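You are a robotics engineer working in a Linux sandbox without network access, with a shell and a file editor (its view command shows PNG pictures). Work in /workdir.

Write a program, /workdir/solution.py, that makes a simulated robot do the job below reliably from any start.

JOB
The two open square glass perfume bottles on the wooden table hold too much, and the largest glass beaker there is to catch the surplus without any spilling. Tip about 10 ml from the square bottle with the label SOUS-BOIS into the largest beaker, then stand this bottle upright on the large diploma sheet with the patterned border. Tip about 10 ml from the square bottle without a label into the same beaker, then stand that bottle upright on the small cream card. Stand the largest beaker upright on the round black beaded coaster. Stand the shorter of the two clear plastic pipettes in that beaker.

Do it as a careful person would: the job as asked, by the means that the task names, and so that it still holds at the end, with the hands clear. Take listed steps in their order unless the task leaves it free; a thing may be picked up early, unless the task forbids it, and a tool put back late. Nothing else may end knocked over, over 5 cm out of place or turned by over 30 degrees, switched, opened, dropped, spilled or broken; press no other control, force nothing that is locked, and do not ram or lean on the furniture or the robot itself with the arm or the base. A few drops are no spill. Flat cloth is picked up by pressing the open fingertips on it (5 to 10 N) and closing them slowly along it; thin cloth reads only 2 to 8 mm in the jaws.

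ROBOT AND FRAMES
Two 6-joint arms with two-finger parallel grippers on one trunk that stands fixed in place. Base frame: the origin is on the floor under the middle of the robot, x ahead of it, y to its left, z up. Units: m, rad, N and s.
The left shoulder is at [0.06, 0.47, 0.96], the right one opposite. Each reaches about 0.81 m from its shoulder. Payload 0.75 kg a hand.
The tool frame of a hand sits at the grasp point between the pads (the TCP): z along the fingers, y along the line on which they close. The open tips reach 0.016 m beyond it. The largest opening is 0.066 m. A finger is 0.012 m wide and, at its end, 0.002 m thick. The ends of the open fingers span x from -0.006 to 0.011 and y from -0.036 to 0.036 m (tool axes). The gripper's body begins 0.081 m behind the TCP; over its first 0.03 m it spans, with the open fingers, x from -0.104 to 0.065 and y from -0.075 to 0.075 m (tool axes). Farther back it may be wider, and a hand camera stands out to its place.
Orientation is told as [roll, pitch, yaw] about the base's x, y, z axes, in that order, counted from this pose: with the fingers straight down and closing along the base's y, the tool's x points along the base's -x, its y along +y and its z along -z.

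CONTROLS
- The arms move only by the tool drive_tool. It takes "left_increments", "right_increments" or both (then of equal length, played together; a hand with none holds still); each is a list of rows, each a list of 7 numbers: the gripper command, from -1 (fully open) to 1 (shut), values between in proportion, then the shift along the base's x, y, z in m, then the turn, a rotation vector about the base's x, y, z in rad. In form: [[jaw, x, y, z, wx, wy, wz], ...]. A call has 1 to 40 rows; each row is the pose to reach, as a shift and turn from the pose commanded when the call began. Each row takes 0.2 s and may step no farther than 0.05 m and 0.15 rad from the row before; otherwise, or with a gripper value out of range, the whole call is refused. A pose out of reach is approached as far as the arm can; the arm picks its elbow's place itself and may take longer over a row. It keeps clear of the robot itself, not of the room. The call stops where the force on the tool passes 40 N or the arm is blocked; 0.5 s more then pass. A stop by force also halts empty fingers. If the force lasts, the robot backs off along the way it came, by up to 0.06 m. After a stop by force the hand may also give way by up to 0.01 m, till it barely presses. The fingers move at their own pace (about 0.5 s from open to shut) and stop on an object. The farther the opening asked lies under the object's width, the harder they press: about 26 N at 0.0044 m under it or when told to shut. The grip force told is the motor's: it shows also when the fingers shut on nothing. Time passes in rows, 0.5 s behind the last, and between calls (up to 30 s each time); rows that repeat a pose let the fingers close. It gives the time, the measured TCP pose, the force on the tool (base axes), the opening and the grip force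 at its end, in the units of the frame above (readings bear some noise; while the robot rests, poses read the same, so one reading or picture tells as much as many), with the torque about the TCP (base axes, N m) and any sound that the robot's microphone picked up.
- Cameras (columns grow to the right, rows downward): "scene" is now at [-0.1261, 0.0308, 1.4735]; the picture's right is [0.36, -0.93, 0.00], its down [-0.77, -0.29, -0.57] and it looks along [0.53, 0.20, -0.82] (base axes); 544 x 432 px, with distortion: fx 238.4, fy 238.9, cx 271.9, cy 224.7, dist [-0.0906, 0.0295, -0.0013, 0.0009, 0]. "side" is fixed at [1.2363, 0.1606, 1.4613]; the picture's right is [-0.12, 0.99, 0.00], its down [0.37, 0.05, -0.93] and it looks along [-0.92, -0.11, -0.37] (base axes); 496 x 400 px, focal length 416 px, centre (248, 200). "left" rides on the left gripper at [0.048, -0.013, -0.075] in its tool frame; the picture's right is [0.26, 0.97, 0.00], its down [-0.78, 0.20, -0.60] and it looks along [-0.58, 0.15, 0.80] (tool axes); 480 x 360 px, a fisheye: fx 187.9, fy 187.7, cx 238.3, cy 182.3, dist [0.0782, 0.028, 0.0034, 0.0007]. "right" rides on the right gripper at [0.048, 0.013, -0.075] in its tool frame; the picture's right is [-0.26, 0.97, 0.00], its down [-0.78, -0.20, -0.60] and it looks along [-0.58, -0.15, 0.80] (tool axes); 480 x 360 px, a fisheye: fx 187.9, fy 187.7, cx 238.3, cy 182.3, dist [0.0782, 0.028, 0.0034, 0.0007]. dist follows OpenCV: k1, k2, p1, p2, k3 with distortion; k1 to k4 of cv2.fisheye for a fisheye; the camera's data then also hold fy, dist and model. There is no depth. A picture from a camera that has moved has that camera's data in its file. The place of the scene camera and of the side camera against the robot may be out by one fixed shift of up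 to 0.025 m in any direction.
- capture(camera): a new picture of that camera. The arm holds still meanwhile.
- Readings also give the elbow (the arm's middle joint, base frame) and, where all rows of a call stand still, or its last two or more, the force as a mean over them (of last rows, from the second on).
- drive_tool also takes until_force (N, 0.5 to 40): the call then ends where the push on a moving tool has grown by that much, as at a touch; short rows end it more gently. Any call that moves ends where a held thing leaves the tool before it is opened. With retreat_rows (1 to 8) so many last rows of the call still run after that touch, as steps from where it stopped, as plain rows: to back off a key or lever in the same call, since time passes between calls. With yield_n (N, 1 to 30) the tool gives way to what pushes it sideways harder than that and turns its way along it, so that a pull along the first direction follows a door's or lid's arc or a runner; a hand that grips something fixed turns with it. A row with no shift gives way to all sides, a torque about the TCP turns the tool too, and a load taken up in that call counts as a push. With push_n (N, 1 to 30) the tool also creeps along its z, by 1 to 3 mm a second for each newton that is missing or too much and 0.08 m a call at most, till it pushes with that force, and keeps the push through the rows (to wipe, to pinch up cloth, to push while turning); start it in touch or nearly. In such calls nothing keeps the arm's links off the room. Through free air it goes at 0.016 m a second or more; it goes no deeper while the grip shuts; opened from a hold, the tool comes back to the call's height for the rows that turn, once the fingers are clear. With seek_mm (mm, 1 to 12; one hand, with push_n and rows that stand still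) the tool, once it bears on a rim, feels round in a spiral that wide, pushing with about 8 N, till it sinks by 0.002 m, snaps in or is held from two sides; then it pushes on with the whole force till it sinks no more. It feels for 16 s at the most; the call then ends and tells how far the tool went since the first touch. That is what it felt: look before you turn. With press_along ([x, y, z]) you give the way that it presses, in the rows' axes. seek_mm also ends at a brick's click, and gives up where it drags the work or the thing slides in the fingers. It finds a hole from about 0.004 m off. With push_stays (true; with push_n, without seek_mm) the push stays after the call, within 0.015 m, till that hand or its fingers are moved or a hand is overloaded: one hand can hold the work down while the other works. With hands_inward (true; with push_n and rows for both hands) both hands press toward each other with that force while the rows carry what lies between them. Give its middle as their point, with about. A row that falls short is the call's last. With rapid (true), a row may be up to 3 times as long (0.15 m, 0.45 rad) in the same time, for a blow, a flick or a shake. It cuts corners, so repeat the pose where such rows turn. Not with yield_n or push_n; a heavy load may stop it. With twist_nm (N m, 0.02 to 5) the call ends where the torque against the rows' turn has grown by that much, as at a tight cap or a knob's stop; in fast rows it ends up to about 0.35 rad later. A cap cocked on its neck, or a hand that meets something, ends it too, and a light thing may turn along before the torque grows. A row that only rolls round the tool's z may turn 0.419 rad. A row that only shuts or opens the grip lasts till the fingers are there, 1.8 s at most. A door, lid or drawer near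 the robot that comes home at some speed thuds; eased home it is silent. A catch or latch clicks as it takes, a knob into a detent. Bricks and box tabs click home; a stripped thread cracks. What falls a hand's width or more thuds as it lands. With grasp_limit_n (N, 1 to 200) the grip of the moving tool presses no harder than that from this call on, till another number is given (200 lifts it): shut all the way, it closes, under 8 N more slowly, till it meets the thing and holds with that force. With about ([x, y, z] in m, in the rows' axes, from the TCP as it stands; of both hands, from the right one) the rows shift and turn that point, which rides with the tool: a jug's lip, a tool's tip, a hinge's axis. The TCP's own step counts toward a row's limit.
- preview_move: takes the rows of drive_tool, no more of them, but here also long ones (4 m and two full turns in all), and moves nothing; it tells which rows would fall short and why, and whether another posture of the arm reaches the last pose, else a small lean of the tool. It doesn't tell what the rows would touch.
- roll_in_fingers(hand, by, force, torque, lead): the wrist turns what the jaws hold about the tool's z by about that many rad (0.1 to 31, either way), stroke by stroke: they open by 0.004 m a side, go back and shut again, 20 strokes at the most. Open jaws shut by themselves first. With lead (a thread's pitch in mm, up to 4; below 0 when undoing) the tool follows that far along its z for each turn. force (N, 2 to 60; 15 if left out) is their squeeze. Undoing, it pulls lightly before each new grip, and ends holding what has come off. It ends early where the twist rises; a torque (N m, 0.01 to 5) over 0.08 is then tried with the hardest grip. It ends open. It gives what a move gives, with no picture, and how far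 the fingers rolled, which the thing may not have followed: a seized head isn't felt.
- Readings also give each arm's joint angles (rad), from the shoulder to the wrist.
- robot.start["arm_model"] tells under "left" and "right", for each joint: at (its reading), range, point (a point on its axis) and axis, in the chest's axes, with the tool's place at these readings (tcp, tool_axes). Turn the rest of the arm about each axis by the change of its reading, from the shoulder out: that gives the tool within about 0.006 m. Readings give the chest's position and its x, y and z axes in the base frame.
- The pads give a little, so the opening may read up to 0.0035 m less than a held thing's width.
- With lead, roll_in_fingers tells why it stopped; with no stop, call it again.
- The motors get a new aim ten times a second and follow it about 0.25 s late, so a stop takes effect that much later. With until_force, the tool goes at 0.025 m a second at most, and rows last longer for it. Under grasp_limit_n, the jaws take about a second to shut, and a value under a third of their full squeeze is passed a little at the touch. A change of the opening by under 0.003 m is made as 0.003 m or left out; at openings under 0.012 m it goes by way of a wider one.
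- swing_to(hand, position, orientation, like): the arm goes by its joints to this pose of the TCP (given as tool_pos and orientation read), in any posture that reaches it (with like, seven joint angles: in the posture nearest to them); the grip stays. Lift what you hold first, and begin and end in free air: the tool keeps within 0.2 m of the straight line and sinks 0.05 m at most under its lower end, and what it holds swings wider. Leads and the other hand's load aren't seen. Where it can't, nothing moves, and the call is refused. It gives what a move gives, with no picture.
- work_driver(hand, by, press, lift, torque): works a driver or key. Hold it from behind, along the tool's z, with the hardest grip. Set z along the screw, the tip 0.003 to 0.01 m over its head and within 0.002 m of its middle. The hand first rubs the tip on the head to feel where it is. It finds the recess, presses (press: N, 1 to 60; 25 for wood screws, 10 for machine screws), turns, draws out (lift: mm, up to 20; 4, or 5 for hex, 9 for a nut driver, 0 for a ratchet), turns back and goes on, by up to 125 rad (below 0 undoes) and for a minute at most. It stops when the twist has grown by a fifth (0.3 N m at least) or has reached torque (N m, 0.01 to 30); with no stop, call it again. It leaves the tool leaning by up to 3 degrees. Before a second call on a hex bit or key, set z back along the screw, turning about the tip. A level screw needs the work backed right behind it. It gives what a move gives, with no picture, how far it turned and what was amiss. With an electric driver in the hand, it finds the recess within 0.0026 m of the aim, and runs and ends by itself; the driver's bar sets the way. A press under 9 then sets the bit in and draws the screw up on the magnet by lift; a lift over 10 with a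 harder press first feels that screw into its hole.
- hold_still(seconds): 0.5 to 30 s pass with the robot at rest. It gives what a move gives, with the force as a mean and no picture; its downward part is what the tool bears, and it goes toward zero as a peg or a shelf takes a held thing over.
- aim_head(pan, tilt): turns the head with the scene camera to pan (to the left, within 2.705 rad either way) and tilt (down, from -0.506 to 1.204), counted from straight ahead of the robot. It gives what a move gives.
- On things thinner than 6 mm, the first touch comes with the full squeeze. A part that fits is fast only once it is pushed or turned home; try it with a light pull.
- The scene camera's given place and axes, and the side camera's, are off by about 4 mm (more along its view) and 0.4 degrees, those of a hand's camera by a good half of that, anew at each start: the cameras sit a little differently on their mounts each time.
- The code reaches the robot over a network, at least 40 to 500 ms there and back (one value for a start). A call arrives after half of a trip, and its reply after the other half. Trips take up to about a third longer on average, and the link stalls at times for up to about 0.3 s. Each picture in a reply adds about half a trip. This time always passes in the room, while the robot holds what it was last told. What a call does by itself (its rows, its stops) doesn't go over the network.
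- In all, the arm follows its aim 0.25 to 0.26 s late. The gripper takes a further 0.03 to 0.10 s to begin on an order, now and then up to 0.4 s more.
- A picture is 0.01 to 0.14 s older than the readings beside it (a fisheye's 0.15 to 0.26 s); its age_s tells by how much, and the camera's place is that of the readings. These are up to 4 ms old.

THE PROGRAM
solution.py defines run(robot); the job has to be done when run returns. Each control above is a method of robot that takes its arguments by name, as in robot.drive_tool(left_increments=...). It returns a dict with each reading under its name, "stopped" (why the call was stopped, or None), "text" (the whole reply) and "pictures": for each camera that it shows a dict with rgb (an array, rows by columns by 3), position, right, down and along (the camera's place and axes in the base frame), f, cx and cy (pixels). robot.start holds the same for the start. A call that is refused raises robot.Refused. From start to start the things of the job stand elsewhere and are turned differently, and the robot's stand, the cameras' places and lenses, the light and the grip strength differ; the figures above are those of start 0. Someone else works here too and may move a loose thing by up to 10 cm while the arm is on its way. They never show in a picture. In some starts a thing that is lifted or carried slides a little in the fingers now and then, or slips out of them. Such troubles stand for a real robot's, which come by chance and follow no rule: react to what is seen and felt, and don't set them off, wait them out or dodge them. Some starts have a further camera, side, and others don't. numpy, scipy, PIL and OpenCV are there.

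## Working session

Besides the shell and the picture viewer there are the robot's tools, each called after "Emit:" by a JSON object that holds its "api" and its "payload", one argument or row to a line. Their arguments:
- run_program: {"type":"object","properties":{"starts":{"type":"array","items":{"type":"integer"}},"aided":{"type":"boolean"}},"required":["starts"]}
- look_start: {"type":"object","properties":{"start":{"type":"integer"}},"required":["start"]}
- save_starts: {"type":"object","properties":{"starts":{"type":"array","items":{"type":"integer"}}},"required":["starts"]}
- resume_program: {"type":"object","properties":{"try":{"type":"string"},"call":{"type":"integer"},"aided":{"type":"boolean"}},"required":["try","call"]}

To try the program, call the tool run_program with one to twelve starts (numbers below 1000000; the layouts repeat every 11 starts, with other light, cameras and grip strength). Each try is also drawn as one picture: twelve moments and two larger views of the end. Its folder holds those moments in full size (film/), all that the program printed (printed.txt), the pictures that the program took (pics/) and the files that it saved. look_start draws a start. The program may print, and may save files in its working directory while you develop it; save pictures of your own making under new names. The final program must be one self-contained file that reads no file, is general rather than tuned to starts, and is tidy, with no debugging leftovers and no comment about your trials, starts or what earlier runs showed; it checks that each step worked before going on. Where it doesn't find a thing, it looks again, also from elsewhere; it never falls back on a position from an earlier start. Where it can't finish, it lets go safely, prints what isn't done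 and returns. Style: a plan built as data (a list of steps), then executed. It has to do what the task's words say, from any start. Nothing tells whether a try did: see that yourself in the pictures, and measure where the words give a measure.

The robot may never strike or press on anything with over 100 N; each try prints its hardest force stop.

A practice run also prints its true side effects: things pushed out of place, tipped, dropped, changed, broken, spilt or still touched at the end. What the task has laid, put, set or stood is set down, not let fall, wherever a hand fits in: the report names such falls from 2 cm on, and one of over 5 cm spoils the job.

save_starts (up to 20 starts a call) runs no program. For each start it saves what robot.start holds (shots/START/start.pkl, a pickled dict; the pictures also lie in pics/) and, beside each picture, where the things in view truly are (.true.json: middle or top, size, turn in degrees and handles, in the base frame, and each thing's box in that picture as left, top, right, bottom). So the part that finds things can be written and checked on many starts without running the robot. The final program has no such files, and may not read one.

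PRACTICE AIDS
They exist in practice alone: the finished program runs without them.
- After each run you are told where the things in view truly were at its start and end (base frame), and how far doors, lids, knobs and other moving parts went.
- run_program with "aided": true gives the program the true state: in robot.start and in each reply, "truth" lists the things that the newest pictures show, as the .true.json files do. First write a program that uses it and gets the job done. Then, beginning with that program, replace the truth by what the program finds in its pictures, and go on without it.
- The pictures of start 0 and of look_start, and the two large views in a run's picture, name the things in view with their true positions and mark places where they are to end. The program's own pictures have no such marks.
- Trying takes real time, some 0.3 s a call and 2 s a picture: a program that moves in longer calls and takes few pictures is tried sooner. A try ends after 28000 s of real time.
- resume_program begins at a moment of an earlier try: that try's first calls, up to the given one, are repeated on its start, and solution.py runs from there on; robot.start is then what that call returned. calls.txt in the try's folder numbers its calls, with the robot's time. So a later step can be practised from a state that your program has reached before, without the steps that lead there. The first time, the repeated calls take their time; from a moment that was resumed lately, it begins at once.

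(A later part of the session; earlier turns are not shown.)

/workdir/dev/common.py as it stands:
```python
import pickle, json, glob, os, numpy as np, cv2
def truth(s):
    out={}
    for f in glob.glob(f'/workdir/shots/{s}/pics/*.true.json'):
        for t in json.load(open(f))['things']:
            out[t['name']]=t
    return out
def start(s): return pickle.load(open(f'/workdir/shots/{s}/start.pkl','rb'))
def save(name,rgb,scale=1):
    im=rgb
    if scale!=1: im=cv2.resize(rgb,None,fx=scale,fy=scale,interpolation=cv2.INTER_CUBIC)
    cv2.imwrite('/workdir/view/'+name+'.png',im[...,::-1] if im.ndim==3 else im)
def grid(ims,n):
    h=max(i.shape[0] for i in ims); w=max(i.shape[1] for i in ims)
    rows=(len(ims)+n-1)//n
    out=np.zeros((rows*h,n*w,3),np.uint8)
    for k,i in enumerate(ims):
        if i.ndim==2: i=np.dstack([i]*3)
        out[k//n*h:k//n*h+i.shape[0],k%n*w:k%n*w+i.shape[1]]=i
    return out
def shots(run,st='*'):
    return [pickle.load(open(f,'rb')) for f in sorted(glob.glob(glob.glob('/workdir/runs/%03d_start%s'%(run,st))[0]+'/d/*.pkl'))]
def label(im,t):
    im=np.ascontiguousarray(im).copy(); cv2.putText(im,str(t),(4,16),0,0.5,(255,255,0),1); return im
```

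```bash
cd /workdir; cat dev/kinsim.py; cat dev/wrap.py; cat dev/build.py
```

```text
"""Runs the plan on a perfect kinematic robot, from the state after a real survey."""
import wrap, sol, sys, time, types, io
from wrap import *
from common import save,grid,label
class R:
    class Refused(Exception): pass
    n=0; clock=0
def simulate(s,seed=None,slides=0,move=False,verbose=False,run='013'):
    rec=R(); S['rec']=rec; T=restore('/workdir/runs/%s_start%d/ck/step0.pkl'%(run,s),rec); rng=np.random.default_rng(seed)
    out=dict(rows=0,trace=[],takes=[],setbacks=[],minbend=9,cpu=0,stations=[])
    if move:
        for _ in range(100):
            t=T.things[rng.choice(['beaker','labelled bottle','plain bottle','short pipette','card','coaster'])]
            p=standing(t.pose.p+rng.uniform(0.04,0.1)*heading(rng.uniform(0,6.3)),t.pose.p[2],bearing(t.pose.R[:,0])+rng.uniform(-.4,.4)); pts=p.apply(t.shape.body())
            if T.inland(pts).min()>0.005 and all(o.inset(pts).max()<-0.005 for o in T.things.values() if o is not t):
                out['moved']=(t.name,np.round(p.p[:2],3)); T.place(t,p); break
    def send(h,aims,**k):
        rows=[h.aim]
        for aim in aims: rows+=list(np.linspace(rows[-1],aim,int(h.rows_between(rows[-1],aim))+2)[1:])
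        out['rows']+=len(rows)+3
        for q in rows:
            q=q+h.arm.offsets
            if h.load:
                P=h.arm.forward(q)@h.hold.inverse(); out['trace'].append((*P.p,np.arccos(np.clip(P.R[2,2],-1,1)),T.inland(P.p),list(T.things).index(h.load.name))); out['minbend']=min(out['minbend'],q[2]-h.arm.crook)
        h.aim=h.readings=rows[-1]; h.gap=h.opening if h.opening else 0.02
    Hand.send=send; Hand.FRICTION=np.zeros(6); Hand.feels=lambda h,t:True; Hand.wait=lambda h,s:None
    for h in T.hands: h.sag=np.zeros(6); h.aim=h.readings
    Hand.lower=lambda h,p:h.slide(p)
    Table.look=lambda T,h:None; Table.look_down=lambda T:None; Table.verify=lambda *a:True; sol.shows_pipette=lambda *a:True
    vol={}
    class HB:
        def __init__(s,*a): pass
        def hold(s,h):
            if rng.random()<slides: return HeldBottle.moved(HeldBottle,h,np.r_[rng.normal()*0.003,0,-0.005,0,rng.choice([-.07,.07]),0])
            return h
        def millilitres(s,v,h): return vol.setdefault(T.holder_name(),rng.uniform(29,41))
    T.holder_name=lambda:next(h.load.name for h in T.hands if h.load)
    sol.HeldBottle=HB
    def tip(p,t): ORIG['tip'](p,t); vol[p.hand.load.name]=29.3-(np.degrees(t)-95)*0.89
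    Pour.tip=tip
    def arrive(p): ORIG['arrive'](p); out['stations'].append('e%.1f/b%.0f'%(p.ease(STEEPEST),1000*p.backdrop(p.station)))
    Pour.arrive=arrive
    def take(T,t,u):
        h=ORIG['take'](T,t,u); h.gap=np.mean(t.grip.width); out['takes'].append('%s%s%.0f'%(t.name[0]+':',h.side[0].upper(),np.degrees(np.arctan2(-h.hold.R[2,2],-h.hold.R[2,0])))); return h
    sol.take=take
    so=sys.stdout; sys.stdout=buf=io.StringIO(); t0=time.process_time()
    try:
        for k in range(2,len(PLAN)):
            if not sol.attempt(T,sol.ACTIONS[PLAN[k].action],PLAN[k:]): print('FAILED',k); break
        sol.attempt(T,sol.withdraw)
    finally: sys.stdout=so
    out['cpu']=time.process_time()-t0; out['text']=buf.getvalue(); out['T']=T; out['trace']=np.array(out['trace']); return out
ORIG=dict(tip=Pour.tip,arrive=Pour.arrive,take=sol.take)
def report(s,o):
    tr=o['trace']
    print(s,o.get('moved',''),' '.join(o['takes']),o['stations'],'time %.0f cpu %.0f bend %.2f'%(o['rows']*0.2,o['cpu'],o['minbend']),'carry %.0f off %.0f'%((len(tr)*0.2,(tr[:,4]<0.02).sum()*0.2) if len(tr) else (0,0)),o['text'].replace('\n',' ').replace('Setback: ','')[:200],flush=True)
def draw(o):
    T=o['T']; im=np.dstack([np.uint8(np.pad((T.top>0)*90,60))]*3); f=lambda p:(int((p[1]-T.grain.low[1])/0.002+61),int((p[0]-T.grain.low[0])/0.002+61))
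    for t in T.things.values(): cv2.polylines(im,[np.int32([f(p) for p in t.pose.apply(t.shape.body()[:16])])],True,(200,200,200))
    for r in o['trace']: cv2.circle(im,f(r),1,(int(min(r[3]*250,255)),int(max(255-r[3]*250,0)),255*(r[5]<6)),-1)
    return im[::-1,::-1]
if __name__=='__main__':
    ims=[]
    for s in map(int,sys.argv[2:]):
        o=simulate(s,0); report(s,o); ims.append(label(draw(o),s))
    save(sys.argv[1],grid(ims,3))
"""Development wrapper: logs calls, pictures, truth and checkpoints."""
import sol, pickle, os, sys, time, traceback, copy, numpy as np
from sol import *
np.set_printoptions(precision=3,suppress=True,linewidth=200)
NAMES={'diploma':'diploma card','card':'scent test card','coaster':'beaded black coaster','long pipette':'long plastic pipette','short pipette':'short plastic pipette','beaker':'large glass beaker','labelled bottle':'Sous-Bois perfume bottle','plain bottle':'unlabelled perfume bottle'}
class Rec:
    def __init__(s,robot,n=0): s.r=robot; s.start=robot.start; s.Refused=robot.Refused; s.n=n; s.truth={}; s.clock=0; s.last=None
    def __getattr__(s,name):
        if name.startswith('__'): raise AttributeError(name)
        f=getattr(s.r,name)
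        def g(**k):
            rep=f(**k); s.n+=1; s.clock=rep.get('clock',s.clock); s.last=rep
            if name=='capture': s.truth={t['name']:t for t in rep.get('truth') or []}
            if rep.get('stopped'): log('STOPPED',rep['stopped'],rep['text'][:400])
            return rep
        return g
S=dict(t0=time.time(),pic=0,depth=0)
def log(*a):
    r=S.get('rec'); print('[%4d %5.0f %4.0f]'%(r.n,r.clock,time.time()-S['t0']),'  '*S['depth'],*a)
def deg(p): return round(float(np.degrees(bearing(p.R[:,0]))))
def short(a):
    if isinstance(a,Thing): return a.name
    if isinstance(a,Hand): return a.side
    if isinstance(a,(float,np.floating)): return '%.3f'%a
    if isinstance(a,(int,str)): return str(a)
    if isinstance(a,list) and a and isinstance(a[0],Thing): return str([t.name for t in a])
    return ''
def traced(owner,name,after=None):
    f=getattr(owner,name)
    def g(*a,**k):
        log(name,*filter(None,map(short,a))); S['depth']+=1
        try:
            r=f(*a,**k)
            if after: after(r,*a)
            return r
        except Trouble as e: log('Trouble',e); raise
        finally: S['depth']-=1
    setattr(owner,name,g)
    if owner is sol and name in sol.ACTIONS: sol.ACTIONS[name]=g
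def keep(view,tag,hand=None,**more):
    T=S['table']; n=S['pic']; S['pic']+=1
    d=dict(rgb=view.rgb,free=np.packbits(view.free),told=view.told,pose=view.pose,focal=view.focal,centre=view.centre,dist=view.dist,fisheye=view.fisheye,tag=tag,call=S['rec'].n,truth=S['rec'].truth,z=T.z,
           things={k:t.pose for k,t in T.things.items()},**more)
    if hand: d.update(side=hand.side,tool=hand.pose,lens=hand.arm.lens(),hold=hand.hold,load=hand.load and hand.load.name,gap=hand.gap)
    pickle.dump(d,open('v/%03d.pkl'%n,'wb')); return n
def held_error(hand):
    t=S['rec'].truth.get(NAMES[hand.load.name])
    if not t: return ''
    P=hand.pose@hand.hold.inverse(); pip=hand.load.shape is SHORT_PIPETTE
    c=P.apply([0,0,0.006 if pip else hand.load.shape.height/2])
    return 'held err %s tilt %.1f true %s yaw %d true %s gap %.4f'%(np.round((np.array(t['centre'])-c)*1000,0),np.degrees(np.arccos(np.clip(-P.R[2,0] if pip else P.R[2,2],-1,1))),t['tilt'],deg(P),t['yaw'],hand.gap)
def install():
    os.makedirs('v',exist_ok=True); os.makedirs('ck',exist_ok=True)
    look,down,pres=Table.look,Table.look_down,sol.presence
    def look2(T,hand):
        v=look(T,hand)
        if T.grain:
            n=keep(v,S.get('tag','')or sys._getframe(1).f_code.co_name,hand); log('look',n,hand.side,hand.pose.p,held_error(hand) if hand.load else '')
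        return v
    def down2(T):
        v=down(T); keep(v,'head'); return v
    def pres2(shape,views,pose):
        r=pres(shape,views,pose); name=[t.name for t in S['table'].things.values() if t.pose is pose]
        t=S['rec'].truth.get(NAMES[name[0]]) if name else None
        log('presence',name,'fit %.2f share %.2f'%r,'off',t and np.round((np.array(t['centre'])-pose.p)[:2]*1000)); return r
    Table.look,Table.look_down,sol.presence=look2,down2,pres2
    def things(r,T,*a):
        log('z %.4f fence %.3f'%(T.z,T.fence),[(t.name,t.pose.p[:2],deg(t.pose)) for t in T.things.values()])
    traced(Table,'survey',things); traced(sol,'read_labels',things); traced(Table,'find',things)
    traced(sol,'take',lambda h,*a:log('took with',h.side,'pitch %.0f'%np.degrees(np.arctan2(-h.hold.R[2,2],-h.hold.R[2,0])),'gap',h.gap,h.hold.p))
    traced(sol,'set_down',lambda r,T,h,u:log('set',[(t.name,t.pose.p,deg(t.pose)) for t in T.things.values() if t.shape in GRIPS]))
    traced(Pour,'tip'); traced(Pour,'arrive',lambda r,p:log('station az %.0f'%np.degrees(p.station[0]),p.station[1],'ease %.2f backdrop %.3f'%(p.ease(STEEPEST),p.backdrop(p.station))))
    traced(sol,'shows_pipette',lambda r,*a:log(r))
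    hb,ml=HeldBottle.hold,HeldBottle.millilitres
    def hb2(b,h0):
        h=hb(b,h0); f=b.scorer(h,0.8)(np.zeros((1,6)))[0]; m=h0@h.inverse(); c=0.0355*UP; log('hold fit %.2f change'%f,np.round(np.r_[(m.apply(c)-c)*1000,np.degrees(rotvec(m.R))],1),'ml',np.round([ml(b,v,h) for v in b.views],1)); return h
    HeldBottle.hold=hb2
    for n in ('pour','stand','insert','recover','relaying','within_reach'): traced(sol,n)
    slide=Hand.slide
    def slide2(h,pose,*a,**k):
        slide(h,pose,*a,**k); e=h.pose.offset_from(pose); log('slide',h.side,k.get('touching',''),np.round(e[:3]*1000,1),np.round(np.degrees(e[3:]),1),'F',np.round(S['rec'].last[h.side+'_ft_force']))
    Hand.slide=slide2
    co=sol.attempt
    def co2(T,action,*a,**k):
        if a and len(a[0])<len(PLAN): checkpoint('step%d'%(len(PLAN)-len(a[0])-2)); log('STEP',a[0][0])
        return co(T,action,*a,**k)
    sol.attempt=co2
    dose=Pour.dose; gauge=Pour.gauge
    def gauge2(p):
        r=gauge(p); log('GAUGE %.1f'%r,p.hand.load.name,'poured %.1f'%((p.hand.load.filled or r)-r)); return r
    Pour.gauge=gauge2
    wait=Hand.wait
    def wait2(h,s):
        wait(h,s)
        if h.load and s>1: log('reached %.1f'%np.degrees(np.arccos((h.pose@h.hold.inverse()).R[2,2])))
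    Hand.wait=wait2
    init=Table.__init__
    def init2(T,*a): init(T,*a); S['table']=T
    Table.__init__=init2
def checkpoint(name):
    T=S['table']
    d=dict(call=S['rec'].n,attrs={k:v for k,v in vars(T).items() if k not in('robot','things','hands','views')},
        things={n:{k:v for k,v in vars(t).items() if k!='shape'} for n,t in T.things.items()},
        hands=[{k:(v.name if k=='load' and v else v) for k,v in vars(h).items() if k!='robot'} for h in T.hands])
    pickle.dump(d,open('ck/%s.pkl'%name,'wb')); log('checkpoint',name,'call',d['call'])
def restore(path,rec):
    d=pickle.load(open(path,'rb')); T=Table.__new__(Table); vars(T).update(d['attrs']); T.top=T.top if T.top.shape!=T.grain.known.shape else np.pad(T.top,1); T.robot=rec; rec.n=d['call']; T.views=[]
    T.things={n:Thing(n,THINGS[n]) for n in THINGS}
    for n,t in T.things.items(): vars(t).update(d['things'][n])
    T.hands=[]
    for a in d['hands']:
        h=Hand.__new__(Hand); vars(h).update(a); h.robot=rec; h.load=a['load'] and T.things[a['load']]; T.hands.append(h)
    S['table']=T; return T
def begin(robot):
    sys.stdout=open('log.txt','w',buffering=1); S['rec']=Rec(robot); S['t0']=time.time(); install(); return S['rec']
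def run(robot):
    try: sol.run(begin(robot))
    except Exception: traceback.print_exc(file=sys.stdout)
    log('end')
def resume(robot,run,step,last=6):
    try:
        T=restore('/workdir/runs/%s/ck/step%d.pkl'%(run,step),begin(robot))
        for k in range(step+2,last+2):
            if not sol.attempt(T,sol.ACTIONS[PLAN[k].action],PLAN[k:]): break
        sol.attempt(T,sol.withdraw)
    except Exception: traceback.print_exc(file=sys.stdout)
    log('end')
import glob,sys
src=''.join(open(f).read() for f in sorted(glob.glob('/workdir/src/p*.py')))
open('/workdir/dev/sol.py','w').write(src)
```

```bash
cd /workdir/src; cat p00_head.py p10_geom.py p20_arm.py p30_view.py p35_calib.py
```

```text
"""Decant two perfume bottles into a beaker, then put bottles, beaker and pipette in their places.

The hands first survey the table. Matching the wood grain between their pictures and the head's
gives the table's height and each arm's joint offsets. Things are then found by fitting their
outlines to several pictures, and the amount poured is read from the level in the held bottle.
"""
import heapq
import itertools
import math
from dataclasses import dataclass, replace

import cv2
import numpy as np
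from scipy.ndimage import gaussian_filter1d
from scipy.signal import fftconvolve
from scipy.spatial.transform import Rotation

SIDES = ("left", "right")
UP = np.array([0.0, 0.0, 1.0])
AZIMUTHS = np.radians(np.arange(0, 360, 15))


# ---------------------------------------------------------------- geometry

def rot(vector):
    return cv2.Rodrigues(np.asarray(vector, float))[0]


def about_y(angle):
    c, s = math.cos(angle), math.sin(angle)
    return np.array([[c, 0, s], [0, 1, 0], [-s, 0, c]])


def about_z(angle):
    c, s = math.cos(angle), math.sin(angle)
    return np.array([[c, -s, 0], [s, c, 0], [0, 0, 1]])


def rotvec(matrix):
    return Rotation.from_matrix(matrix).as_rotvec()


def unit(vector):
    return vector / np.linalg.norm(vector, axis=-1, keepdims=True)


def wrap(angle, period=2 * np.pi):
    return (angle + period / 2) % period - period / 2


def heading(angle):
    return np.array([np.cos(angle), np.sin(angle), 0.0])


def bearing(vector):
    return np.arctan2(vector[1], vector[0])


def blur(image, sigma):
    return cv2.GaussianBlur(image, (0, 0), sigma)


@dataclass(frozen=True)
class Pose:
    """A rigid frame: its origin p and its axes as the columns of R."""
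    p: np.ndarray
    R: np.ndarray

    def __matmul__(self, other):
        return Pose(self.p + self.R @ other.p, self.R @ other.R)

    def inverse(self):
        return Pose(-self.R.T @ self.p, self.R.T)

    def apply(self, points):
        return np.asarray(points) @ self.R.T + self.p

    def shifted(self, shift):
        return Pose(self.p + shift, self.R)

    def backed(self, distance):
        return self.shifted(-distance * self.R[:, 2])

    def nudged(self, step):
        """Shifted by step[:3] and turned about its origin by step[3:], in the outer axes."""
        return Pose(self.p + step[:3], rot(step[3:6]) @ self.R)

    def offset_from(self, other):
        return np.r_[self.p - other.p, rotvec(self.R @ other.R.T)]


def small_pose(step):
    return Pose(np.array(step[:3], float), rot(step[3:6]))


def hand_axes(azimuth, pitch):
    """Tool axes for fingers that point along azimuth, pitch below level, and close sideways."""
    return about_z(azimuth) @ about_y(pitch + np.pi / 2)


# ---------------------------------------------------------------- arms

class Kinematics:
    """A six-joint arm with a spherical wrist, with the offsets of its joints and of its camera."""

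    def __init__(self, start, side):
        model = start["arm_model"][side]
        used = [i for i, axis in enumerate(model["axis"]) if np.any(axis)]
        point, axis, at = (np.array(model[key], float)[used] for key in ("point", "axis", "at"))
        upper, fore, tool = point[2] - point[1], point[4] - point[2], np.array(model["tcp"]) - point[4]
        self.shoulder = point[1] + start["chest position"]
        self.upper, self.fore, self.tool = (float(np.linalg.norm(link)) for link in (upper, fore, tool))
        sign = np.sign([axis[0] @ UP, 1, 1, axis[3] @ fore, 1, axis[5] @ tool])
        self.crook = np.arctan2(upper @ heading(sign[0] * at[0]), upper[2]) - at[1]
        self.low, self.high = np.sort(np.array(model["range"])[used] * sign[:, None]).T
        self.mount = told_pose(start, side).inverse() @ picture_pose(start["pictures"][side])
        self.offsets, self.mount_error = np.zeros(6), np.zeros(6)

    def chain(self, q):
        """The elbow's place and the tool's pose at the joint angles q."""
        waist = about_z(q[0])
        elbow = self.shoulder + self.upper * waist @ about_y(q[1] + self.crook)[:, 2]
        forearm = waist @ about_y(q[1] + q[2])
        axes = forearm @ about_z(q[3]) @ about_y(q[4]) @ about_z(q[5])
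        return elbow, Pose(elbow + self.fore * forearm[:, 2] + self.tool * axes[:, 2], axes)

    def forward(self, q):
        return self.chain(q)[1]

    def inverse(self, pose):
        """The joint angles with the elbow up and the wrist bent forward, or None out of reach."""
        x, y, z = pose.p - self.tool * pose.R[:, 2] - self.shoulder
        cosine = (x * x + y * y + z * z - self.upper ** 2 - self.fore ** 2) / (2 * self.upper * self.fore)
        if abs(cosine) >= 1:
            return None
        bend, waist = math.acos(cosine), math.atan2(y, x)
        lean = (math.atan2(math.hypot(x, y), z)
                - math.atan2(self.fore * math.sin(bend), self.upper + self.fore * cosine))
        m = (about_z(waist) @ about_y(lean + bend)).T @ pose.R
        return np.array([waist, lean - self.crook, bend + self.crook, math.atan2(m[1, 2], m[0, 2]),
                         math.atan2(math.hypot(m[0, 2], m[1, 2]), m[2, 2]), math.atan2(m[2, 1], -m[2, 0])])

    def comfort(self, q):
        """How far, in rad, the joints are from their ends, a straight elbow and a straight wrist."""
        return min((q - self.low).min(), (self.high - q).min(), (q[2] - self.crook - 0.3) / 2, q[4] - 0.15,
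                   2.1 - abs(q[3]))

    def lens(self, error=None):
        """The camera's true pose on the tool."""
        return small_pose(self.mount_error if error is None else error) @ self.mount

    def camera(self, readings, errors=None):
        """The camera's true pose at these joint readings."""
        errors = np.r_[self.offsets, self.mount_error] if errors is None else errors
        return self.forward(readings + errors[:6]) @ self.lens(errors[6:])


def picture_pose(picture):
    u, _, vt = np.linalg.svd(np.c_[picture["right"], picture["down"], picture["along"]])
    return Pose(np.array(picture["position"], float), u @ vt)


def told_pose(reply, side):
    axes = Rotation.from_euler("xyz", reply[side + "_orientation"]).as_matrix() @ hand_axes(0, np.pi / 2)
    return Pose(np.array(reply[side + "_tool_pos"], float), axes)


# ---------------------------------------------------------------- pictures

class View:
    """One picture, its lens and the best known pose of its camera."""

    def __init__(self, picture, arm=None):
        self.rgb, self.arm = np.ascontiguousarray(picture["rgb"]), arm
        self.told = self.pose = picture_pose(picture)
        if arm:
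            self.readings = arm.inverse(self.told @ arm.mount.inverse())
            self.pose = arm.camera(self.readings)
        self.focal = [float(picture["f"]), float(picture.get("fy", picture["f"]))]
        self.centre = [float(picture["cx"]), float(picture["cy"])]
        self.dist = [float(k) for k in picture.get("dist", [0] * 5)]
        self.fisheye = picture.get("model") == "fisheye"
        self.channels = np.log(self.rgb.astype(np.float32) + 8)
        self.light, self.pale = self.channels.mean(-1), self.channels[..., 2] - self.channels[..., 0]
        self.free = np.pad(np.ones(np.subtract(self.light.shape, 4), np.uint8), 2)
        if self.fisheye:
            rows, columns = np.indices(self.light.shape)
            self.free[np.hypot(columns - self.centre[0], rows - self.centre[1]) > 0.48 * columns.shape[1]] = 0

    def pixels(self, local):
        x, y, z = np.moveaxis(local, -1, 0)
        k = self.dist
        if self.fisheye:
            r = np.hypot(x, y) + 1e-9
            t = np.minimum(np.arctan2(r, z), 1.45)
            s = t * t
            gain = t * (1 + s * (k[0] + s * (k[1] + s * (k[2] + s * k[3])))) / r
            x, y = x * gain, y * gain
        else:
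            x, y = x / np.maximum(z, 1e-3), y / np.maximum(z, 1e-3)
            s = np.minimum(x * x + y * y, 4)
            gain = 1 + s * (k[0] + s * (k[1] + s * k[4]))
            x, y = (x * gain + 2 * k[2] * x * y + k[3] * (s + 2 * x * x),
                    y * gain + 2 * k[3] * x * y + k[2] * (s + 2 * y * y))
        return np.stack([x * self.focal[0] + self.centre[0], y * self.focal[1] + self.centre[1]], -1)

    def local(self, points):
        points = np.asarray(points)
        return (points - self.pose.p.astype(points.dtype)) @ self.pose.R.astype(points.dtype)

    def project(self, points):
        return self.pixels(self.local(points)).astype(np.float32)

    def footprint(self, points, height):
        """The size on the level plane at this height that one pixel covers at the points."""
        x, y, z = np.moveaxis(points - self.pose.p.astype(np.float32), -1, 0)
        return (x * x + y * y + z * z) ** 0.75 / (self.focal[0] * max(float(self.pose.p[2] - height), 1e-3) ** 0.5)

    def hide(self, corners):
        """Mark what the convex body with these corners covers as unseen."""
        pairs = np.array(list(itertools.combinations(corners, 2)))
        edges = np.linspace(pairs[:, 0], pairs[:, 1], 9).reshape(-1, 3)
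        cv2.fillConvexPoly(self.free, cv2.convexHull(np.int32(self.project(edges))), 0)


def sample(image, pixels, method=cv2.INTER_LINEAR):
    """Values of an image at an array of pixel positions, zero outside."""
    flat = np.asarray(pixels, np.float32).reshape(-1, 2)
    padded = np.pad(flat, ((0, -len(flat) % 512), (0, 0))).reshape(-1, 512, 2)
    values = cv2.remap(image, padded, None, method)
    return values.reshape(-1, *image.shape[2:])[:len(flat)].reshape(pixels.shape[:-1] + image.shape[2:])


def level_grid(low, high, z, step):
    x, y = np.meshgrid(np.arange(low[0], high[0], step), np.arange(low[1], high[1], step), indexing="ij")
    return np.stack([x, y, np.full_like(x, z)], -1).astype(np.float32)


def hit_level(pose, rays, z):
    """Where rays, given in a camera's axes, meet the level plane at height z."""
    rays = rays @ pose.R.T
    return pose.p[:2] + rays[..., :2] * (z - pose.p[2]) / np.minimum(rays[..., 2:], -1e-3)


# ---------------------------------------------------------------- locating cameras by the table's grain

class GrainMap:
    """The pattern of the table's top as seen from above, against which cameras are located."""
    STEP, HALF = 0.002, 12

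    def __init__(self, low, high, z, views):
        self.low, self.high, self.z, self.grid = low, high, z, level_grid(low, high, z, self.STEP / 2)
        total = squares = weights = np.zeros(self.grid.shape[:2], np.float32)
        for view in views:
            grain, seen, footprint = self.grain(view, 0.8)
            weight = seen / np.maximum(footprint * 500, 0.5) ** 2
            total, squares, weights = total + weight * grain, squares + (weight * grain) ** 2, weights + weight
        self.pattern = blur(total / (weights + 1e-6), 0.9)[::2, ::2]
        self.known = weights[::2, ::2] > 0
        self.agreement = (blur(total ** 2, 8) / (blur(squares, 8) + 1e-6))[::2, ::2]

    def grain(self, view, fine):
        red, blue = np.float32(view.rgb[..., 0]), view.rgb[..., 2]
        usable = np.uint8((red > 70) & (red > 0.9 * blue) & (blue < 245))
        usable = cv2.morphologyEx(usable, cv2.MORPH_CLOSE, np.ones((3, 3), np.uint8))
        usable = cv2.erode(usable, np.ones((5, 5), np.uint8)) & view.free
        pixels, footprint = view.project(self.grid), view.footprint(self.grid, self.z)
        seen = np.float32(sample(usable, pixels, cv2.INTER_NEAREST) * (footprint < 0.008))
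        light, cover = sample(view.light, pixels, cv2.INTER_CUBIC), blur(seen, 5) + 1e-4
        detail = blur((light - blur(light * seen, 5) / cover) * seen, fine)
        contrast = np.sqrt(blur(detail ** 2, 5) / cover + 0.008 ** 2)
        return np.tanh(0.7 * detail / contrast) * seen, seen, footprint

    def correlate(self, view, reach, stride):
        """For patches of the view: their places, and how well the map matches them at each shift."""
        grain, seen, _ = self.grain(view, 1.2)
        half, size = self.HALF, 2 * self.HALF + 1
        cover = cv2.blur(seen[::2, ::2] * self.known, (size, size))
        i, j = stride * np.array(np.nonzero(cover[half:-half:stride, half:-half:stride] > 0.7))
        places = self.grid[2 * (i + half), 2 * (j + half)].astype(float)
        if not len(places):
            return places, []

        def windows(image, width):
            return np.lib.stride_tricks.sliding_window_view(image, (width, width))[i, j]

        pattern, patches = np.pad(self.pattern, reach), windows(grain[::2, ::2], size)
        energy = cv2.boxFilter(pattern ** 2, -1, (size, size), normalize=False)[half:, half:] + 10
        match = fftconvolve(windows(pattern, size + 2 * reach), patches[:, ::-1, ::-1], "valid", axes=(1, 2))
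        norm = windows(energy, 2 * reach + 1) * (np.sum(patches ** 2, (1, 2), keepdims=True) + 1)
        return places, match / np.sqrt(norm)

    def search_turn(self, view, reach=40):
        """Turn the view's camera, by up to 10 degrees about each axis, to where most patches agree."""
        steps = np.radians(np.arange(-10, 10.1, 2 / 3))
        turns = Rotation.from_rotvec(list(itertools.product(steps, steps, steps[::2]))).as_matrix()
        rows, votes, eye = np.float32(turns.transpose(1, 2, 0)), np.zeros(len(turns)), np.float32(view.pose.p)
        for place, score in zip(*self.correlate(view, reach, 18)):
            score = cv2.dilate(np.maximum(score, 0) ** 2, np.ones((3, 3), np.uint8))
            ray = np.float32(place) - eye
            turned = ray @ rows
            shift = (turned[:2] * (ray[2] / np.minimum(turned[2], -1e-3)) - ray[:2, None]) / self.STEP
            i, j = np.clip(shift + (reach + 1.5), 0, 2 * reach + 2).astype(int)
            votes += np.pad(score - score.mean(), 1)[i, j]
        if votes.any():
            view.pose = Pose(view.pose.p, turns[votes.argmax()] @ view.pose.R)

    def matches(self, view, reach):
        """Places on the map, the view's rays that show them, and a weight matrix for each."""
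        found = []
        for place, score in zip(*self.correlate(view, reach, 10)):
            i, j = divmod(int(score.argmax()), len(score))
            if score[i, j] < 0.35 or min(i, j) < 1 or max(i, j) >= 2 * reach:
                continue
            n = score[i - 1:i + 2, j - 1:j + 2].astype(float)
            mixed = (n[0, 2] + n[2, 0] - n[0, 0] - n[2, 2]) / 4
            bend = np.array([[2 * n[1, 1] - n[0, 1] - n[2, 1], mixed], [mixed, 2 * n[1, 1] - n[1, 0] - n[1, 2]]])
            if bend[0, 0] > 0 and np.linalg.det(bend) > 0.005 * np.trace(bend):
                peak = np.clip(np.linalg.solve(bend, [n[2, 1] - n[0, 1], n[1, 2] - n[1, 0]]) / 2, -1, 1)
                weight = np.linalg.cholesky(bend * n[1, 1] / (1.1 - n[1, 1])).T / 0.0005
                found.append((place[:2], place - np.r_[peak + [i - reach, j - reach], 0] * self.STEP, weight))
        if len(found) < 15:
            return None
        places, seen, weights = (np.array(column) for column in zip(*found))
        return places, view.local(seen), weights

    def locate(self, view, reach, shift, turn):
        """Refine the view's pose, believed good to shift and turn; gives the matches that agree."""
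        matched = self.matches(view, reach)
        if matched is None:
            return None
        places, rays, weights = matched

        def misfit(step):
            return np.einsum("nij,nj->ni", weights, hit_level(view.pose.nudged(step), rays, self.z) - places)

        step = robust_fit(misfit, np.repeat([shift, turn], 3), (2 * reach, reach, 3, 2, 1, 1))
        agree = np.linalg.norm(misfit(step), axis=1) < 1.5
        if agree.sum() < max(15, 0.3 * len(rays)):
            return None
        view.pose = view.pose.nudged(step)
        return places[agree], rays[agree], weights[agree]


def robust_fit(misfit, spread, scales, x=None):
    """Gauss-Newton with a prior of this spread about zero; rows beyond each round's scale fade out."""
    x = np.zeros(len(spread)) if x is None else x
    for scale in scales:
        rows = misfit(x)
        slope = np.stack([misfit(x + step) - rows for step in np.diag(spread * 1e-3)], -1) * 1e3
        weight = 1 / (1 + np.sum(rows ** 2, 1) / scale ** 2)
        slope, rows = (slope * weight[:, None, None]).reshape(-1, len(x)), (rows * weight[:, None]).ravel()
        x = x - spread * np.linalg.solve(slope.T @ slope + np.eye(len(x)), slope.T @ rows + x / spread)
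    return x


def calibrate(arms, head, views, low, high, z):
    """Fit the table's height, the head camera's pose and the arms' errors so that all views agree.

    Gives the map of the table, and the least share of an arm's views that then match it.
    """
    spread = np.r_[0.03, [0.015] * 3, [0.007] * 3,
                   np.tile([0.025, 0.003, 0.003, 0.05, 0.05, 0.05] + [0.0023] * 3 + [0.004] * 3, len(arms))]

    def errors(x, arm):
        return x[7:].reshape(-1, 12)[arms.index(arm)]

    def camera(x, view):
        return view.arm.camera(view.readings, errors(x, view.arm)) if view.arm else view.told.nudged(x[1:7])

    grain, x = GrainMap(low, high, z, [head]), np.zeros(len(spread))
    for view in [head, *views]:
        view.pose = view.told
    for view in views:
        grain.search_turn(view)
        grain.locate(view, 6, 0.015, 0.03)
    for scales in (100, 30, 10, 3, 1, 0.7), (2, 1, 0.7):
        matched = {view: grain.locate(view, 4, 0.004, 0.008) for view in [head, *views]}
        matched = {view: matches for view, matches in matched.items() if matches}
        if any(sum(view.arm is arm for view in matched) < 3 for arm in arms):
            return grain, 0
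        places = np.concatenate([places for places, _, _ in matched.values()])
        weights = np.concatenate([weights * min(1, 5 / len(weights) ** 0.5) for _, _, weights in matched.values()])
        cell = np.unique(places, axis=0, return_inverse=True)[1].ravel()
        trust = np.sum(weights ** 2, (1, 2))

        def misfit(x):
            hits = np.concatenate([hit_level(camera(x, view), matches[1], z + x[0])
                                   for view, matches in matched.items()])
            middle = np.transpose([np.bincount(cell, trust * axis) / np.bincount(cell, trust) for axis in hits.T])
            return np.einsum("nij,nj->ni", weights, hits - middle[cell])

        x = robust_fit(misfit, spread, scales, x)
        for view in [head, *views]:
            view.pose = camera(x, view)
        grain = GrainMap(low, high, z + x[0], matched)
    for arm in arms:
        arm.offsets, arm.mount_error = np.split(errors(x, arm), 2)
    located = [view for view in views if grain.locate(view, 3, 0.001, 0.002)]
    share = min(np.mean([view in located for view in views if view.arm is arm]) for arm in arms)
    return GrainMap(low, high, grain.z, [head, *located]), share
```

```bash
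cd /workdir/src; cat p40_things.py p42_held.py
```

```text
# ---------------------------------------------------------------- finding things

def rounded_box(length, width, radius):
    turn = np.linspace(0, 2 * np.pi, 72, endpoint=False) + np.pi / 72
    return (np.sign(np.cos(turn)) * (length / 2 - radius) + 1j * np.sign(np.sin(turn)) * (width / 2 - radius)
            + radius * np.exp(1j * turn))


def spouted_rim(radius, spout):
    turn = np.linspace(-np.pi, np.pi, 72, endpoint=False)
    return (radius + spout * np.exp(-(turn / 0.3) ** 2)) * np.exp(1j * turn)


def dropper(length, bulb_length, bulb, stem):
    """The outline of a pipette whose tip points along x."""
    along = np.array([0, 0.005, bulb_length - 0.006, bulb_length + 0.004, 0.72 * length, length]) - length / 2
    side = along - 0.5j * np.array([0.4 * bulb, bulb, bulb, stem, stem, 0.003])
    return np.r_[side, side[::-1].conj()]


@dataclass(frozen=True, eq=False)
class Shape:
    """A kind of thing: its outline from above, the height at which that shows, and its looks.

    Outlines are polygons of complex numbers. A dark or pale thing stands out from the wood,
    glass only shows lines. The outline repeats itself after a turn by period. A fit under least
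    isn't believed. What is stood on or in the thing rests at the height floor.
    """
    outline: np.ndarray
    level: float
    height: float
    looks: str
    period: float
    least: float
    floor: float = 0.001

    def edge(self, count=72):
        """Evenly spaced points of the outline and their outward normals."""
        closed = np.r_[self.outline, self.outline[:1]]
        length = np.r_[0, np.cumsum(np.abs(np.diff(closed)))]
        points = np.interp(np.linspace(0, length[-1], 2 * count + 1), length, closed)
        tangent = np.diff(points[::2])
        return points[1::2], -1j * tangent / np.abs(tangent)

    def block(self):
        """Half the length, half the width and the corners' radius of a prism that holds the thing."""
        half = np.abs(self.outline.real).max() + 0.001, np.abs(self.outline.imag).max() + 0.001
        reach = np.abs(self.outline).max() + 0.001
        return *half, min(min(half), (np.hypot(*half) - reach) / (np.sqrt(2) - 1))

    def body(self):
        """Points on the thing's surface, in its own frame."""
        ring = self.edge(16)[0] * 1.03
        return np.array([[p.real, p.imag, z] for z in np.linspace(0, self.level + 0.003, 4) for p in ring]
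                        + [[0, 0, self.height]])


BOTTLE = Shape(rounded_box(0.056, 0.033, 0.005), 0.054, 0.071, "glass", np.pi, 0.24)
BEAKER = Shape(spouted_rim(0.0357, 0.004), 0.095, 0.095, "glass", 2 * np.pi, 0.22, 0.003)
COASTER = Shape(rounded_box(0.125, 0.125, 0.0625), 0.011, 0.021, "dark", 0.01, 0.45, 0.007)
DIPLOMA = Shape(rounded_box(0.205, 0.147, 0.001), 0.001, 0.001, "pale", np.pi, 0.5)
CARD = Shape(rounded_box(0.09, 0.055, 0.001), 0.001, 0.001, "pale", np.pi, 0.5)
SHORT_PIPETTE = Shape(dropper(0.156, 0.043, 0.014, 0.009), 0.005, 0.013, "pale", 2 * np.pi, 0.42)
LONG_PIPETTE = Shape(dropper(0.299, 0.055, 0.02, 0.011), 0.007, 0.02, "pale", 2 * np.pi, 0.42)


def edge_field(views, grid, step, looks):
    """The mean edge direction, as a complex number, that the views show on a level grid."""
    total, weights = 0, 0
    for view in views:
        pixels, footprint = view.project(grid), view.footprint(grid, float(grid[0, 0, 2]))
        image = blur(view.pale if looks == "pale" else view.light, max(0.6, 0.4 * step / footprint.min()))
        slope = np.gradient(sample(image, pixels, cv2.INTER_CUBIC))
        grain = np.maximum(footprint, step)
        edge = (slope[0] + 1j * slope[1]) * grain / step
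        edge = edge / np.hypot(np.abs(edge), 0.035)
        weight = sample(view.free, pixels, cv2.INTER_NEAREST) / np.maximum(grain * 1000, 1) ** 2
        total = total + weight * {"dark": edge, "pale": -edge, "glass": edge ** 2}[looks]
        weights = weights + weight
    mean = np.complex64(total / (weights + 0.01))
    return blur(np.dstack([mean.real, mean.imag]), max(0.7, 0.0008 / step))


def match_outline(shape, views, low, high, z, step, turns, strict=0.4):
    """Over a grid of places from low to high: how well the shape fits at best, and at which turn.

    The weakest sixth of the outline gets the weight strict, so that a stray line or corner fits badly.
    """
    points, normals = shape.edge()
    margin = int(np.abs(points).max() / step) + 2
    grid = level_grid(low - margin * step, high + margin * step, z + shape.level, step)
    real, imaginary = cv2.split(edge_field(views, grid, step, shape.looks))
    places = grid[margin:-margin, margin:-margin]
    rows, columns = places.shape[:2]
    best, best_turn = np.full((rows, columns), -1.0), np.zeros((rows, columns))
    for turn in turns:
        spin, parts = np.exp(1j * turn), np.zeros((6, rows, columns), np.float32)
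        wanted = (normals * spin) ** (2 if shape.looks == "glass" else 1) * 6 / len(points)
        for n, (point, normal) in enumerate(zip(points * spin / step + margin * (1 + 1j), wanted.tolist())):
            i, j = round(point.real), round(point.imag)
            parts[6 * n // len(points)] += (normal.real * real[i:i + rows, j:j + columns]
                                            + normal.imag * imaginary[i:i + rows, j:j + columns])
        fit = (1 - strict) * parts.mean(0) + strict * parts.min(0)
        best_turn[fit > best] = turn
        best = np.maximum(best, fit)
    return places[..., :2].astype(float), best, best_turn


def detect(shape, views, low, high, z, count=1):
    """The places of the shape between low and high, best first, as pairs of fit and pose."""
    size = np.abs(shape.outline).max()
    places, fits, turns = match_outline(shape, views, low, high, z, 0.002, np.arange(0, shape.period, 0.004 / size))
    found = []
    for _ in range(count):
        at = np.unravel_index(fits.argmax(), fits.shape)
        fits[np.linalg.norm(places - places[at], axis=-1) < size] = -1
        found.append(refine(shape, views, standing(places[at], z, turns[at])))
    return sorted(found, key=lambda entry: -entry[0])


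def refine(shape, views, pose, reach=0.003, strict=0.4):
    spread = np.linspace(-1, 1, 11) * 1.5 * reach / np.abs(shape.outline).max()
    places, fits, turns = match_outline(shape, views, pose.p[:2] - reach, pose.p[:2] + reach, pose.p[2], 0.0005,
                                        bearing(pose.R[:, 0]) + spread, strict)
    at = np.unravel_index(fits.argmax(), fits.shape)
    return fits[at], standing(places[at], pose.p[2], turns[at])


def presence(shape, views, pose):
    """The fit at this pose of as much of the outline as the views show, and that share of it."""
    edge = shape.edge()[0]
    points = pose.apply(np.c_[edge.real, edge.imag, np.full(len(edge), shape.level)])
    share = np.max([sample(view.free, view.project(points), cv2.INTER_NEAREST) for view in views], 0).mean()
    return refine(shape, views, pose, strict=0)[0] / max(share, 0.1), share


def standing(place, z, turn):
    return Pose(np.array([place[0], place[1], z]), about_z(turn))


def guess_coaster(head):
    """The coaster's pose, at the height that suits its size in the head's picture, or None."""
    low, high, guesses = np.array([0.1, -0.9]), np.array([0.9, 0.9]), []
    for z in np.arange(0.5, head.pose.p[2] - 0.3, 0.0125):
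        places, fits, _ = match_outline(COASTER, [head], low, high, z, 0.005, [0])
        guesses.append(refine(COASTER, [head], standing(places.reshape(-1, 2)[fits.argmax()], z, 0)))
    fit, pose = max(guesses, key=lambda guess: guess[0])
    return pose if fit > COASTER.least else None


@dataclass(frozen=True, eq=False)
class Grip:
    """How a kind of thing is taken.

    holds pairs each tool pose in the thing's frame with how well it is liked. The fingers come in
    from back with this opening, press with this force and must then read a gap within width. The
    thing is carried at most at this tilt.
    """
    holds: list
    back: float
    opening: float
    force: float
    width: tuple
    tilt: float


def body_holds():
    """Grips on a bottle's broad faces, with the fingers pointing along its x."""
    return [(Pose(0.038 * UP, hand_axes(0, pitch)), -0.6 * abs(pitch - 0.85))
            for pitch in np.radians(np.arange(35, 71, 5))]


def wall_holds():
    """Pinches on the beaker's wall, away from the spout."""
    return [(Pose(0.0345 * heading(side) + 0.081 * UP, hand_axes(side + way, pitch)), 0.6 * (pitch - np.pi / 2))
            for side in np.radians(np.arange(60, 301, 20)) for way in (-np.pi / 2, np.pi / 2)
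            for pitch in np.radians((90, 80, 70, 60))]


def bulb_holds():
    return [(Pose(np.array([-0.057, 0, 0.001 + 0.016 * np.sin(pitch) + 0.006 * abs(np.cos(pitch))]),
                  hand_axes(end, pitch)), -0.3 * abs(pitch - 1.2))
            for end in (0, np.pi) for pitch in np.radians(np.arange(45, 136, 10))]


GRIPS = {BOTTLE: Grip(body_holds(), 0.065, 0.052, 200, (0.029, 0.038), 1.1),
         BEAKER: Grip(wall_holds(), 0.055, 0.036, 200, (0.0008, 0.012), 0.45),
         SHORT_PIPETTE: Grip(bulb_holds(), 0.055, 0.04, 12, (0.003, 0.016), np.pi)}


@dataclass(eq=False)
class Thing:
    """A thing of the job. Its pose lies in the middle of its foot, where it stands or last stood.

    filled is how many ml it held before anything was poured from it.
    """
    name: str
    shape: Shape
    pose: Pose = None
    filled: float = None

    @property
    def grip(self):
        return GRIPS[self.shape]

    @property
    def upright(self):
        return self.pose.R[2, 2] > 0.95

    def block(self):
        """The place, turn, half sizes, corner radius and top of an upright prism that holds the thing."""
        points = self.pose.apply(self.shape.body())
        if self.upright:
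            return *self.pose.p[:2], bearing(self.pose.R[:, 0]), *self.shape.block(), points[:, 2].max()
        radius = np.linalg.norm((points - self.pose.p)[:, :2], axis=1).max()
        return *self.pose.p[:2], 0, radius, radius, radius, points[:, 2].max()

    def inset(self, points):
        """How far these points lie inside the thing's footprint."""
        local = np.abs(self.pose.inverse().apply(points))
        length, width, corner = self.shape.block()
        x, y = local[..., 0] - length + corner, local[..., 1] - width + corner
        return corner - np.where((x > 0) & (y > 0), np.hypot(x, y), np.maximum(x, y))


def label_likeness(view, bottle, side):
    """How like three lines of print on a label the view shows this broad face of a bottle."""
    step = 0.0005
    up, along = np.mgrid[-0.0135:0.0136:step, -0.021:0.0211:step]
    face = bottle.apply(np.stack([along, np.full_like(up, side * 0.0172), 0.029 + up], -1))
    ink = sum(shade * (np.abs(up - middle) < height / 2) * (np.abs(along) < length / 2) for middle, height, length, shade
              in ((0.0078, 0.002, 0.019, 0.5), (0.0006, 0.0035, 0.027, 1), (-0.0066, 0.002, 0.022, 1)))
    shown = blur(sample(view.light, view.project(face), cv2.INTER_CUBIC), 1.2)
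    return cv2.matchTemplate(shown, -blur(np.float32(ink), 1.7)[7:-7, 10:-10], cv2.TM_CCOEFF_NORMED).max()


def shows_pipette(view, beaker):
    """Whether a bright streak leads from the foot of the beaker's wall out over the opposite rim."""
    blue = blur(view.channels[..., 2], 1.0)
    for azimuth, skew in itertools.product(np.radians(np.arange(0, 360, 4)), np.linspace(-0.4, 0.4, 7)):
        tip, rim = BEAKER.floor * UP - 0.032 * heading(azimuth + skew), BEAKER.height * UP + 0.03 * heading(azimuth)
        line = beaker.p + tip + np.linspace(0.3, 1.35, 30)[:, None] * (rim - tip)
        aside = 0.011 * unit(np.cross(rim - tip, line - view.pose.p))
        left, middle, right = sample(blue, view.project([line - aside, line, line + aside]))
        if np.median(middle - np.maximum(left, right)) > 0.25:
            return True
    return False


# ---------------------------------------------------------------- reading a held bottle

def squircle(length, width, power, z, turns=np.linspace(0, 2 * np.pi, 64, endpoint=False)):
    """A level ring with these half axes: an ellipse at the power 2, the squarer the higher that is."""
    c, s = np.cos(turns), np.sin(turns)
    radius = (np.abs(c / length) ** power + np.abs(s / width) ** power) ** (-1 / power)
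    return np.c_[radius * c, radius * s, np.full(len(turns), z)]


def silhouette(cloud, eye, count):
    """Evenly spaced points of a convex body's outline as the eye sees it."""
    local = eye.inverse().apply(cloud)
    loop = cloud[cv2.convexHull(np.float32(local[:, :2] / local[:, 2:]), returnPoints=False).ravel()]
    loop = np.r_[loop, loop[:1]]
    length = np.r_[0, np.cumsum(np.linalg.norm(np.diff(unit(loop - eye.p), axis=0), axis=1))]
    return np.transpose([np.interp(np.linspace(0, length[-1], count, endpoint=False), length, axis) for axis in loop.T])


def climb(score, spread):
    """The best score near zero and where it is, by a shrinking cloud of samples."""
    random = np.random.default_rng(0)
    cloud = random.normal(size=(200, len(spread))) * spread
    for _ in range(7):
        best = cloud[np.argsort(-score(cloud))[:25]]
        cloud = best.mean(0) + random.normal(size=(200, 25)) @ (best - best.mean(0)) / 4.5
    return score(cloud[:1])[0], best.mean(0)


class HeldBottle:
    """A bottle in several pictures of the hand that holds it: how it lies in the fingers, and what is in it."""
    FLOOR, CAVITY = 0.0095, np.array([0.054, 0.029, 0.0445])
    MIDDLE = 0.035 * UP
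    BODY = np.concatenate([squircle(0.0285 - inset, 0.0172 - inset, 7, z)
                           for inset, z in ((0.0007, 0), (0, 0.0007), (0, 0.0546), (0.001, 0.0556))]
                          + [squircle(0.009, 0.009, 2, 0.0588)])
    COLLAR = np.concatenate([squircle(0.0096, 0.0096, 2, z) for z in (0.0669, 0.071)])
    CREASES = [squircle(0.0285 - inset, 0.0172 - inset, 7, z, np.pi + np.linspace(-0.43, 0.43, count))
               for inset, z, count in ((0.0005, FLOOR, 24), (0.001, 0.0537, 20), (0, 0.0552, 10))]

    def __init__(self, views, lens):
        self.views, self.lens, edges = views, lens, []
        for view in views:
            down, right = np.gradient(blur(view.channels, 0.8), axis=(0, 1))
            edge = np.mean((right + 1j * down) ** 2, -1)
            edges.append(np.dstack([edge.real, edge.imag]) / (np.abs(edge)[..., None] + 0.03 ** 2))
        self.edges = np.float32(np.mean(edges, 0))

    def moved(self, hold, step):
        """The hold after the bottle has shifted and turned about its middle by this step."""
        return Pose(-self.MIDDLE, np.eye(3)).inverse() @ small_pose(step).inverse() @ hold.shifted(-self.MIDDLE)

    def scorer(self, hold, softness):
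        """A function that tells for many steps from this hold how well the bottle's lines fit the edges."""
        eye, pixels, edges = hold @ self.lens, self.views[0].pixels, blur(self.edges, softness)
        lines = [silhouette(self.BODY, eye, 110), silhouette(self.COLLAR, eye, 44), *self.CREASES]
        along = np.concatenate([np.gradient(pixels(eye.inverse().apply(line)) @ [1, 1j]) for line in lines])
        wanted, points = -(along / np.abs(along)) ** 2, np.concatenate(lines) - self.MIDDLE

        def score(steps):
            places = points @ Rotation.from_rotvec(-steps[:, 3:]).as_matrix() + self.MIDDLE + steps[:, None, :3]
            shown = sample(edges, pixels(np.float32(eye.inverse().apply(places))))
            return np.mean(shown[..., 0] * wanted.real + shown[..., 1] * wanted.imag, 1)
        return score

    def polish(self, hold, spread, stiffness):
        score = self.scorer(hold, 0.8)
        fit, step = climb(lambda steps: score(steps) - (steps / spread) ** 2 @ stiffness, spread)
        return fit, self.moved(hold, step)

    def hold(self, believed):
        """The hold that the pictures show: near the believed one, unless the bottle has clearly slid."""
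        fit, hold = self.polish(believed, np.array([1.2, 1, 0.7, 8, 5, 12]) / 1000, np.full(6, 0.004))
        steps = np.array([[x / 1000, 0, z / 1000, 0, pitch, 0] for x in np.arange(-12, 12.1, 1.5)
                          for z in range(-15, 6) for pitch in np.radians(np.arange(-10, 11, 2))])
        fits, options = self.scorer(hold, 1.5)(steps), [(fit + 0.08, hold)]
        for _ in range(5):
            step = steps[fits.argmax()]
            fits[np.linalg.norm((steps - step) / [0.004, 1, 0.003, 1, 0.08, 1], axis=1) < 1] = -1
            options.append(self.polish(self.moved(hold, step), np.array([1.5, 0.5, 1, 5, 25, 8]) / 1000,
                                       np.array([0, 1, 0, 1, 0, 1]) * 0.002))
        return max(options, key=lambda option: option[0])[1]

    def shore(self, view, hold):
        """Where along the tilted bottle's floor the liquid begins: there it turns darker and greener."""
        along, across = np.mgrid[-0.026:0.016:0.0002, -0.008:0.0081:0.0005]
        points = np.stack([along, across, np.full_like(along, self.FLOOR)], -1)
        shown = sample(view.channels, view.pixels((hold @ self.lens).inverse().apply(points)), cv2.INTER_CUBIC)
        green, dark = (np.mean(shown @ weights, 1) for weights in ([-0.6, 1, -0.4], [-0.3, -0.5, -0.2]))
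        wide, sharp = gaussian_filter1d(green, 8, order=1), gaussian_filter1d(dark + 3 * green, 2.5, order=1)
        return along[np.argmax(np.maximum(wide, 0) ** 2 * sharp), 0]

    def millilitres(self, view, hold):
        axes = (view.pose @ (hold @ self.lens).inverse()).R
        length, width, height = self.CAVITY
        depths = length / 2 - 0.001 - self.shore(view, hold) + np.linspace(0, height, 50) * axes[2, 2] / axes[2, 0]
        return 1e6 * width * height * np.clip(depths, 0, length).mean()
```

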